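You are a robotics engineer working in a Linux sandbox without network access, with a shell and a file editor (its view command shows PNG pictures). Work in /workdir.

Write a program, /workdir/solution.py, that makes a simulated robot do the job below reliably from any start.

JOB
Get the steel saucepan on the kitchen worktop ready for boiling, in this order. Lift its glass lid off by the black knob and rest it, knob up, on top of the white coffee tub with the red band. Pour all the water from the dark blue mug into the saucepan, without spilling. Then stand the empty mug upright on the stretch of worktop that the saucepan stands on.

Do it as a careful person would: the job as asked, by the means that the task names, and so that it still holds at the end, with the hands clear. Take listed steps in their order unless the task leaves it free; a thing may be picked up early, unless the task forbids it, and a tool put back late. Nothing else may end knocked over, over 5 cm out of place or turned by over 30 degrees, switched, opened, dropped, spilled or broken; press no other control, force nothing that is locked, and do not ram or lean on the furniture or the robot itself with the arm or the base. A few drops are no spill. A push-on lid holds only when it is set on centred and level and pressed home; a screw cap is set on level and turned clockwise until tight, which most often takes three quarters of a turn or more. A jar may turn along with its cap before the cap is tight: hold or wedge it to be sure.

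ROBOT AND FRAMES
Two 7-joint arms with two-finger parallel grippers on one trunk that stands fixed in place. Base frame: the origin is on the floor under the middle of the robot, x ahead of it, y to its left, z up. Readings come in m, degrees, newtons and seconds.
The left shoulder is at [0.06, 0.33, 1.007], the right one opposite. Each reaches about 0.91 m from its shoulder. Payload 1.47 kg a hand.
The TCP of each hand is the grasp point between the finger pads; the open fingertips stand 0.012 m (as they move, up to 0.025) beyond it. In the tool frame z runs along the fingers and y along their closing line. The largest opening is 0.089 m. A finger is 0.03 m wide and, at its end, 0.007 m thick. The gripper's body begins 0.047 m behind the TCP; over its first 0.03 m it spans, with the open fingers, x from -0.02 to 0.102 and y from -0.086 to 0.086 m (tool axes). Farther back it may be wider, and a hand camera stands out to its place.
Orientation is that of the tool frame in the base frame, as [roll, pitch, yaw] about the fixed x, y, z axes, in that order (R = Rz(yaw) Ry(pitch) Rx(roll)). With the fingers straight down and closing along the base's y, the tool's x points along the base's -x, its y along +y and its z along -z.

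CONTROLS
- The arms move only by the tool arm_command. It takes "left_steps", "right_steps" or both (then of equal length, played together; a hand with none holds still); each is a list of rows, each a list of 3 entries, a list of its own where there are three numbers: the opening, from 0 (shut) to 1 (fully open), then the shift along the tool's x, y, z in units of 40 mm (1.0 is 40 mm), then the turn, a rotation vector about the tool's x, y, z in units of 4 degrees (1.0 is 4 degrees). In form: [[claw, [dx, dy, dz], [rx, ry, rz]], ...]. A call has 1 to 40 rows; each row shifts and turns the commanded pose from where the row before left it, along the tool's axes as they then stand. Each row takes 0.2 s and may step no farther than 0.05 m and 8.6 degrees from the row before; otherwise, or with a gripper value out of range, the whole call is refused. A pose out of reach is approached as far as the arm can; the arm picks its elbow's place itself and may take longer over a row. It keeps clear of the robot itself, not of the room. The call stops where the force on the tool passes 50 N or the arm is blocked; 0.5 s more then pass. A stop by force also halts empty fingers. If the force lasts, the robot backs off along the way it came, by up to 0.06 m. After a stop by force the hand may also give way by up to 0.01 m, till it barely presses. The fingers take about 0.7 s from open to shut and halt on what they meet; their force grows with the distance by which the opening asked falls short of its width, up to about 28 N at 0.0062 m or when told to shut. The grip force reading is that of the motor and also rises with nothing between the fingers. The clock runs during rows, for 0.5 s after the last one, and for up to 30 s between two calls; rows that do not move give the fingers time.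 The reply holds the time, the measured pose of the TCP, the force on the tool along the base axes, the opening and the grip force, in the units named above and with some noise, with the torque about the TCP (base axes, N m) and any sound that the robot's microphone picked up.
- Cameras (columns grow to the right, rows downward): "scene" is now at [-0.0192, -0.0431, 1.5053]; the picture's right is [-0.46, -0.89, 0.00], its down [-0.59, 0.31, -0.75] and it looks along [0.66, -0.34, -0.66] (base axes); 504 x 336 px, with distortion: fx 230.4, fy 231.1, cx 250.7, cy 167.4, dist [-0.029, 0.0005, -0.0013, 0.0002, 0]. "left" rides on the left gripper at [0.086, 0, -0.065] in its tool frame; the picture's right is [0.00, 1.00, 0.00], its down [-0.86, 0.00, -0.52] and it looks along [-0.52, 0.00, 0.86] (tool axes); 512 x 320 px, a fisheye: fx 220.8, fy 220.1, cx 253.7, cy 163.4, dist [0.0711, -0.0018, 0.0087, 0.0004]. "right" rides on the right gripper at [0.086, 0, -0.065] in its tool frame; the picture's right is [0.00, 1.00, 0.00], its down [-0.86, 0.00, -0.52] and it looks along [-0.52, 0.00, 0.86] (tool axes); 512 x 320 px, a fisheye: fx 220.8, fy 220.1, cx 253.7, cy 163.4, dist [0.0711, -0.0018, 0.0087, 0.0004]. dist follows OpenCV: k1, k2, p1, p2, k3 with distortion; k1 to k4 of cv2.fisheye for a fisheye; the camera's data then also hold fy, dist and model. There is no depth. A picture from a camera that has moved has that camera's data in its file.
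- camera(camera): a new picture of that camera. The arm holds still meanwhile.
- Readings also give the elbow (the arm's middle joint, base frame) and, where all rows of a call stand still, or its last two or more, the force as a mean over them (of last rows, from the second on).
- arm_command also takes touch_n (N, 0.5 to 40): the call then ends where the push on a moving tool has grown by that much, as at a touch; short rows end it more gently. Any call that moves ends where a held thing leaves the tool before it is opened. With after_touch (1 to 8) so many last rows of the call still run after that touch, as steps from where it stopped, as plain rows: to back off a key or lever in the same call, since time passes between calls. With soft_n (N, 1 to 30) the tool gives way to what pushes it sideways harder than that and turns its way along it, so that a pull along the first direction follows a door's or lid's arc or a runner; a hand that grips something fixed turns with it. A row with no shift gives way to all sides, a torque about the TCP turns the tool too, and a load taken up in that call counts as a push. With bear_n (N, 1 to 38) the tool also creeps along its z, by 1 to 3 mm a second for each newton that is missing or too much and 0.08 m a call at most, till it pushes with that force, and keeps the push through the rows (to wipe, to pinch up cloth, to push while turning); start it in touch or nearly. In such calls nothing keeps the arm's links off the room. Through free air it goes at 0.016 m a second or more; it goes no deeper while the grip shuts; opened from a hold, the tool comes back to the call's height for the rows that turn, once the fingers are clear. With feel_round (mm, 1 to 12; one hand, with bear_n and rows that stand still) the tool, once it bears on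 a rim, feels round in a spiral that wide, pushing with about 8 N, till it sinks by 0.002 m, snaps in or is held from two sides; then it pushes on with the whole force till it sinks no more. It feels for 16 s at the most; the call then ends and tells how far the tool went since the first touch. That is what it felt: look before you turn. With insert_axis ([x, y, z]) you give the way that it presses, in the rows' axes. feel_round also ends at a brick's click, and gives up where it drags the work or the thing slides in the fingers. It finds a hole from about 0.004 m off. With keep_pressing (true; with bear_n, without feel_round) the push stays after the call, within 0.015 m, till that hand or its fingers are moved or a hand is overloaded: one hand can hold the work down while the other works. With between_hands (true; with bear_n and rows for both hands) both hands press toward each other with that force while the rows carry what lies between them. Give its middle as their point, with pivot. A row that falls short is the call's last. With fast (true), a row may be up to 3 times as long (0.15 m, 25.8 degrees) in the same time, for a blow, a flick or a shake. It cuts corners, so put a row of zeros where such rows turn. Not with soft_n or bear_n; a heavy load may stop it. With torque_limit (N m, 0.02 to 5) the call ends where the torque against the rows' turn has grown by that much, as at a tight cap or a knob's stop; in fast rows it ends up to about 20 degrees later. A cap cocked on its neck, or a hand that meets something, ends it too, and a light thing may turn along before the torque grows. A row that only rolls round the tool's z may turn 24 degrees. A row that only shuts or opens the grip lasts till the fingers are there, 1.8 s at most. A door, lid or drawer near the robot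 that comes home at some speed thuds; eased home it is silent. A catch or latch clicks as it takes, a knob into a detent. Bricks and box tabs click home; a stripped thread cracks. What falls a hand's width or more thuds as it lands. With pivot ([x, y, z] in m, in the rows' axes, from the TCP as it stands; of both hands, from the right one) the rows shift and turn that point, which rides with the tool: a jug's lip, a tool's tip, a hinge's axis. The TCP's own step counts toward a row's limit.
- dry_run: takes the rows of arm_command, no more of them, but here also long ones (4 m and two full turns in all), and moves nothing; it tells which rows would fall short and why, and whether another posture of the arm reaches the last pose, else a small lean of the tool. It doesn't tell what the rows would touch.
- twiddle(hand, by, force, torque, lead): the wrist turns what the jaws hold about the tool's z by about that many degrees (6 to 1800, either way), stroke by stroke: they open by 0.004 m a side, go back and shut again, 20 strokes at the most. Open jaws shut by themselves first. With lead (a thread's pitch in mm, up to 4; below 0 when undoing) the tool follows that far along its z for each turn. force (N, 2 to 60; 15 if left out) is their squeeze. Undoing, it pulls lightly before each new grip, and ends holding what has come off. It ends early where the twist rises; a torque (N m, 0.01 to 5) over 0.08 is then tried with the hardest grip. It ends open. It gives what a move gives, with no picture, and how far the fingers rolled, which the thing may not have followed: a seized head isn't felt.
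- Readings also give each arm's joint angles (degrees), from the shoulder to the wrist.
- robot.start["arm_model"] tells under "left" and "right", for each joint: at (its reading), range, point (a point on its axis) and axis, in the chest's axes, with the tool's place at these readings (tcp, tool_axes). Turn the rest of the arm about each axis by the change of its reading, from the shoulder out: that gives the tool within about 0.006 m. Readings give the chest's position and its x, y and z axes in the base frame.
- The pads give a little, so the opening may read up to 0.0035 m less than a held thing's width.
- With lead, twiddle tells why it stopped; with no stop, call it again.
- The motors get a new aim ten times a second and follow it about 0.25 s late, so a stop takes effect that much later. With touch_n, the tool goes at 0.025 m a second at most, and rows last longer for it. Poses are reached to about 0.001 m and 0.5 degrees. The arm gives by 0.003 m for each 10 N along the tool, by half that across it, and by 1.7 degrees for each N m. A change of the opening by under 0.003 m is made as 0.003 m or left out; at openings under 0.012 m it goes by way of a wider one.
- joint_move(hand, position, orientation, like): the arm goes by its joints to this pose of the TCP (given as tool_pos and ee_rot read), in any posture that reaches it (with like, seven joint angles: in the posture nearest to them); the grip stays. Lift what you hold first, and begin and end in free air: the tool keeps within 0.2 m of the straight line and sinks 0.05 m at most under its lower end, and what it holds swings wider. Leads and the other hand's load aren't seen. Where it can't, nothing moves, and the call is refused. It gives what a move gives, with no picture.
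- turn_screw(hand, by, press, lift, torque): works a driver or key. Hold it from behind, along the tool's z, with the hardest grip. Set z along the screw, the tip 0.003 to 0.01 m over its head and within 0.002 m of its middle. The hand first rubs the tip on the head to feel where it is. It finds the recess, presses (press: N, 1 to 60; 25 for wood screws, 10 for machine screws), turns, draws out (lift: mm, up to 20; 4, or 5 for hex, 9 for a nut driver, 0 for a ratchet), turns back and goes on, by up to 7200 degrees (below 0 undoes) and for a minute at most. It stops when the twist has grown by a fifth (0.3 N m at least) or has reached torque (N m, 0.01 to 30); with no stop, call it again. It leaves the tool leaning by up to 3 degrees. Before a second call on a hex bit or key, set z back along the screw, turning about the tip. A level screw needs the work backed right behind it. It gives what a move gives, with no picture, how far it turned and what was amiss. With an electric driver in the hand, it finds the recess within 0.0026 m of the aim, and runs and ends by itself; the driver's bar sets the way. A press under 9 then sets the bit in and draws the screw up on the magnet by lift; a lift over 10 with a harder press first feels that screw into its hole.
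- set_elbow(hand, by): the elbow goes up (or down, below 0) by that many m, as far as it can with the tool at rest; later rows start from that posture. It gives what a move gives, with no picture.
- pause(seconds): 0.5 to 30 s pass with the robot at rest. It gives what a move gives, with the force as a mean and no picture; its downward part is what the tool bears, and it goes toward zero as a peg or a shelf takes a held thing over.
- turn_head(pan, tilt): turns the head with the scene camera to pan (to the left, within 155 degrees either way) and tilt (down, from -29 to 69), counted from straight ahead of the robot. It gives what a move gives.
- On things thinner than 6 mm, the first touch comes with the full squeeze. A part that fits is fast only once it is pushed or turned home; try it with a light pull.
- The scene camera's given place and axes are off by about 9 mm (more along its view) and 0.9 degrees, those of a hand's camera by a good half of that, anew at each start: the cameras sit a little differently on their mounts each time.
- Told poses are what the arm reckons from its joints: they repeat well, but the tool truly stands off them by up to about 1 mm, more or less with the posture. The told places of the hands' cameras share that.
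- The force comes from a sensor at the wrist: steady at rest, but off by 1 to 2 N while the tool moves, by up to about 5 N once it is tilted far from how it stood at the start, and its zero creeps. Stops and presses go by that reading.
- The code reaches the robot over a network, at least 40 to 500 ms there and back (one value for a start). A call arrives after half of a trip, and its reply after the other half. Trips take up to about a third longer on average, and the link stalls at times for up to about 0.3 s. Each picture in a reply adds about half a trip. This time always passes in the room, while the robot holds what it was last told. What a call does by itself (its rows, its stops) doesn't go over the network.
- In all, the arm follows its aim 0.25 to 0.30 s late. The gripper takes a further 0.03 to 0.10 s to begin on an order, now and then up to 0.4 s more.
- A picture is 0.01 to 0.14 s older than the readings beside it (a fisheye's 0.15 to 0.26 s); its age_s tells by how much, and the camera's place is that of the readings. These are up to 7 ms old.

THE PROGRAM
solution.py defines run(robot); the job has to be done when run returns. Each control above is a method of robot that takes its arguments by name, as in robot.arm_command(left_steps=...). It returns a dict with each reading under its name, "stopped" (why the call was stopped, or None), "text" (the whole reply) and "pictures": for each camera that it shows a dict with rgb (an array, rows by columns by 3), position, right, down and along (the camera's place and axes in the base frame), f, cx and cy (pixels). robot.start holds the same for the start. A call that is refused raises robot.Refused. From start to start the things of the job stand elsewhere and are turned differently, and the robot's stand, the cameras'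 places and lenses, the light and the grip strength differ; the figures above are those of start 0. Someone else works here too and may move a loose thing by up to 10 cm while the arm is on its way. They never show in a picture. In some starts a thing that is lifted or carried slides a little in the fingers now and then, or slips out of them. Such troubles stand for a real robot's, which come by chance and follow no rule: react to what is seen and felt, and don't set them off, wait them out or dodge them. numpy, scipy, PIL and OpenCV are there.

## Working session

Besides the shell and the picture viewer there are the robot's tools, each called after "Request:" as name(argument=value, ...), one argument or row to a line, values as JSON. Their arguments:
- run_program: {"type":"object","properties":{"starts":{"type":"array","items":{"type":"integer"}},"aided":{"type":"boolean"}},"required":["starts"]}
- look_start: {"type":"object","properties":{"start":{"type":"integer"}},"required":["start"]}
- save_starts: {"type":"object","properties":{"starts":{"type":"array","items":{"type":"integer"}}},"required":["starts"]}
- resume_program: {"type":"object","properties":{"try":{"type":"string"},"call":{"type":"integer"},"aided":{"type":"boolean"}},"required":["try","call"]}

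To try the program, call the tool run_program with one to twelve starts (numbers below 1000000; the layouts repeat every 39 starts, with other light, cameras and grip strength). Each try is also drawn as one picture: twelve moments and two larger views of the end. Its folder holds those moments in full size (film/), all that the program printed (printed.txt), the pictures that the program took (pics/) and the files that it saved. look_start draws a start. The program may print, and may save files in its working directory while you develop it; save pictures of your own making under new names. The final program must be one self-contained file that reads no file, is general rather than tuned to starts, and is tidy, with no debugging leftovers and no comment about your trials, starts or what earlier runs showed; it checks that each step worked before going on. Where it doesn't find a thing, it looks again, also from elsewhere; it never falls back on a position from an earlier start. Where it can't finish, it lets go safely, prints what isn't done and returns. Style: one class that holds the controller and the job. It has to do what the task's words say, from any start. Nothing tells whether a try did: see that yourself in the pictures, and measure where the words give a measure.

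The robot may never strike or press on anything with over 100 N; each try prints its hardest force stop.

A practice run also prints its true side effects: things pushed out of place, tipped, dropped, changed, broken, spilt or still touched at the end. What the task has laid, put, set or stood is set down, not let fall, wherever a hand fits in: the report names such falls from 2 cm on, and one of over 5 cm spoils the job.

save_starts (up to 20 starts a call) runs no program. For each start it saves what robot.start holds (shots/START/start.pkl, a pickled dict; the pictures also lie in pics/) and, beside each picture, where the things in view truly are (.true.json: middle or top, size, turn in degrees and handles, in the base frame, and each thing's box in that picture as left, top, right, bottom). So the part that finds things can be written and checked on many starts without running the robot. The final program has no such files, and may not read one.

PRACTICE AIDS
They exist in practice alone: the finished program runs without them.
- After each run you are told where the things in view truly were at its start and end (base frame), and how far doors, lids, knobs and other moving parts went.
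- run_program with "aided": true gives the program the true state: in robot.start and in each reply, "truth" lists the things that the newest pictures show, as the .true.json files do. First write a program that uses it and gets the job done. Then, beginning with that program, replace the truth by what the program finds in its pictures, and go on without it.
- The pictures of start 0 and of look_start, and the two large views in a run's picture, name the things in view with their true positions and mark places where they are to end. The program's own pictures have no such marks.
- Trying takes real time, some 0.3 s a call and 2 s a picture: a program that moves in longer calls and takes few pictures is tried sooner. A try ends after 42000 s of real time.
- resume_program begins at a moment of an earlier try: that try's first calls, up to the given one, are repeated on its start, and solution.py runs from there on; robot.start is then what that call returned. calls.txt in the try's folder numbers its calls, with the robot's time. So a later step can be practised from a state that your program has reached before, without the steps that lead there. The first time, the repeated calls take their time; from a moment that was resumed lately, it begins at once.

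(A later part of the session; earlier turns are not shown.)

View /workdir/dev/v.png

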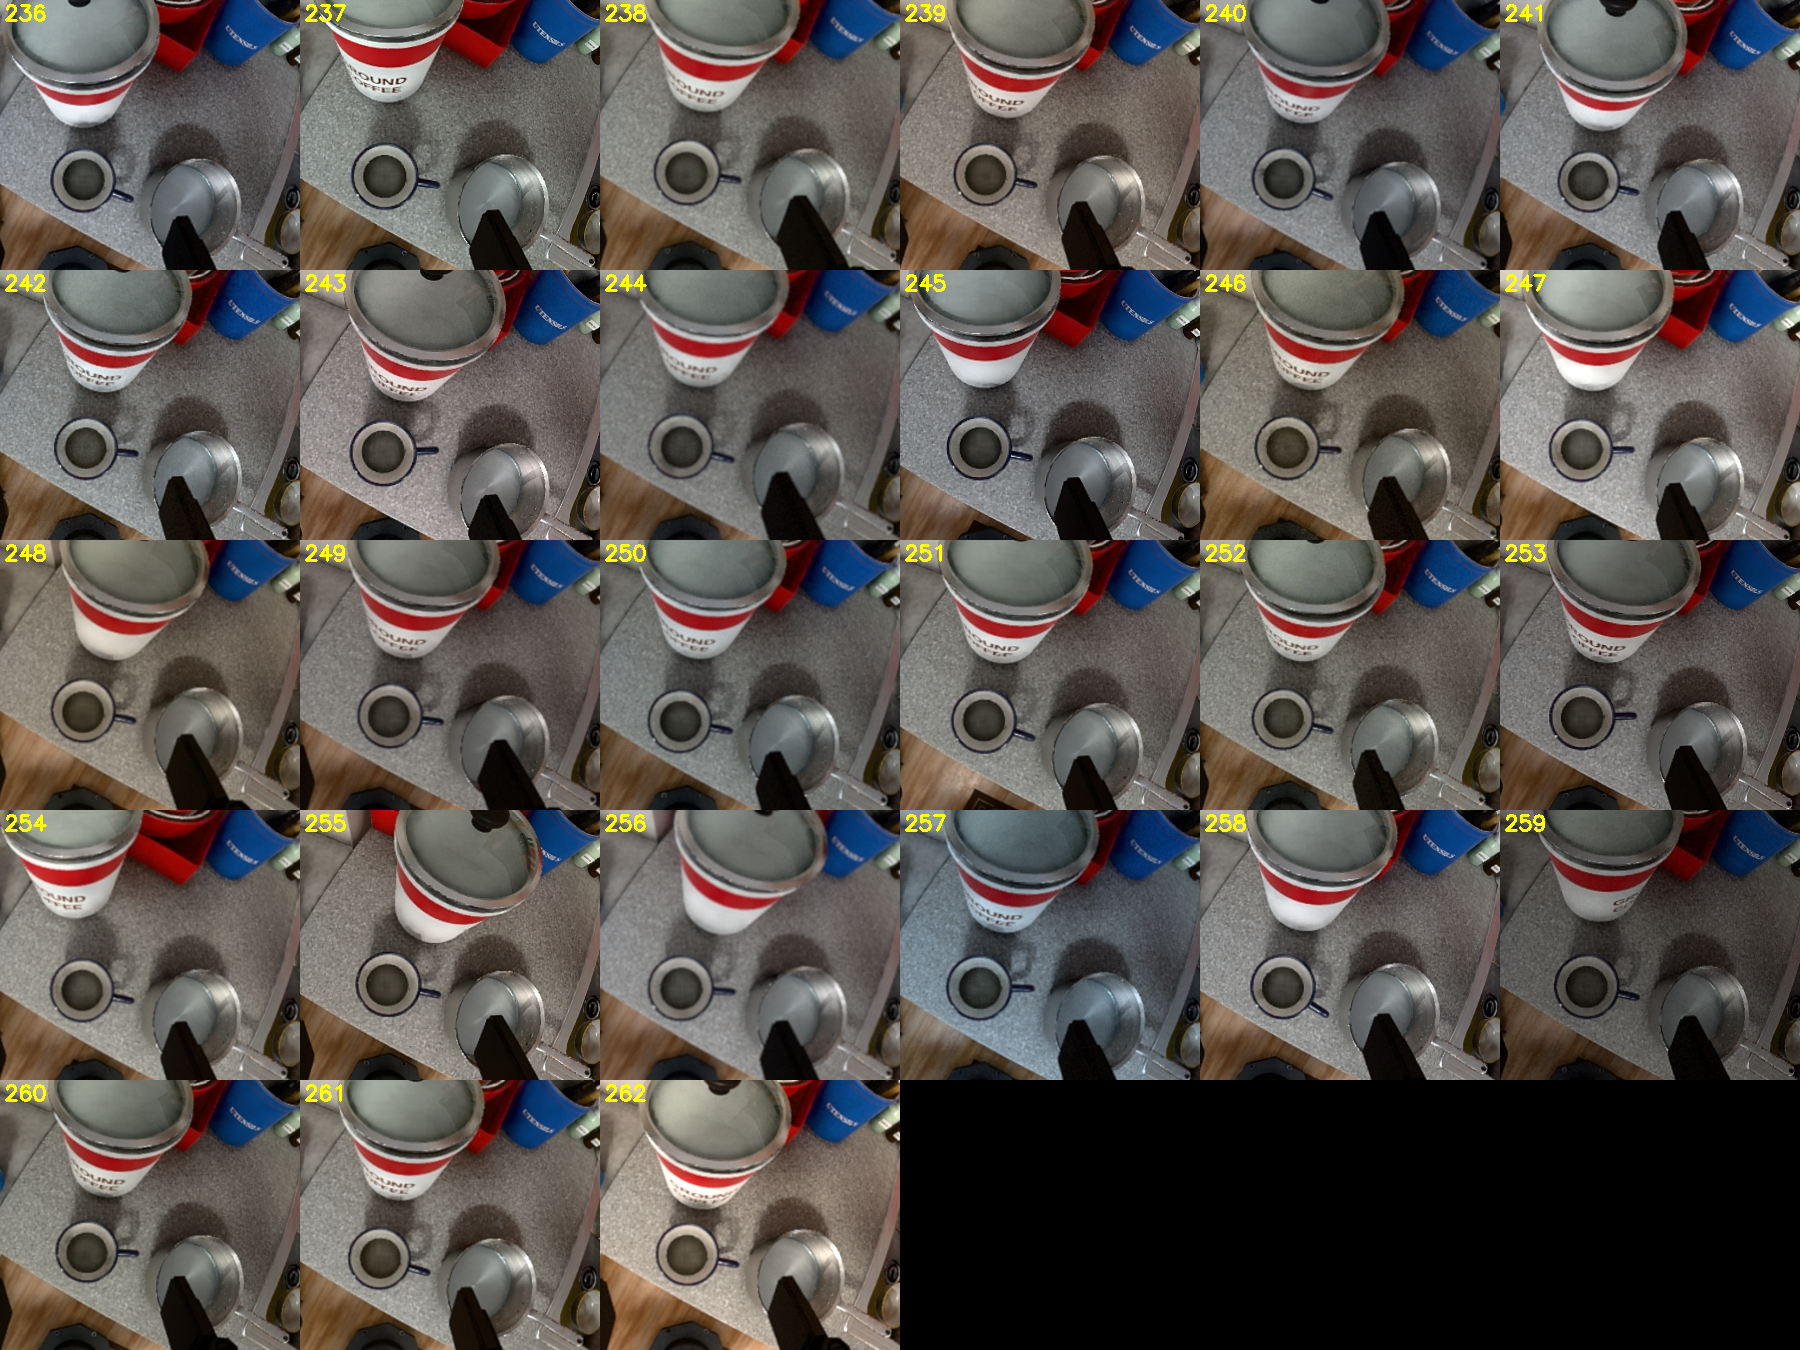

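View /workdir/runs/044_start241/film.png

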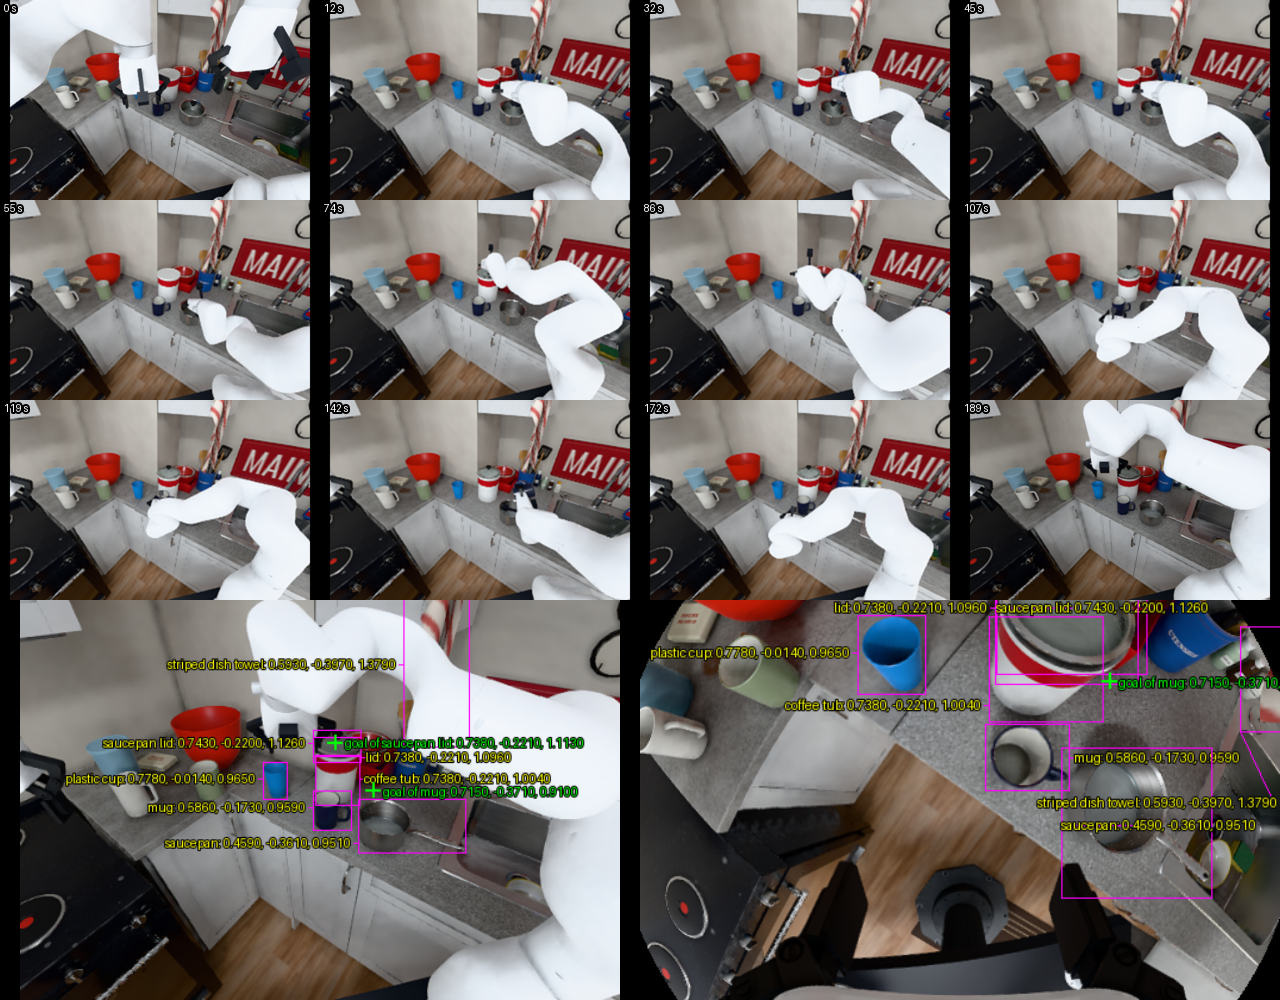

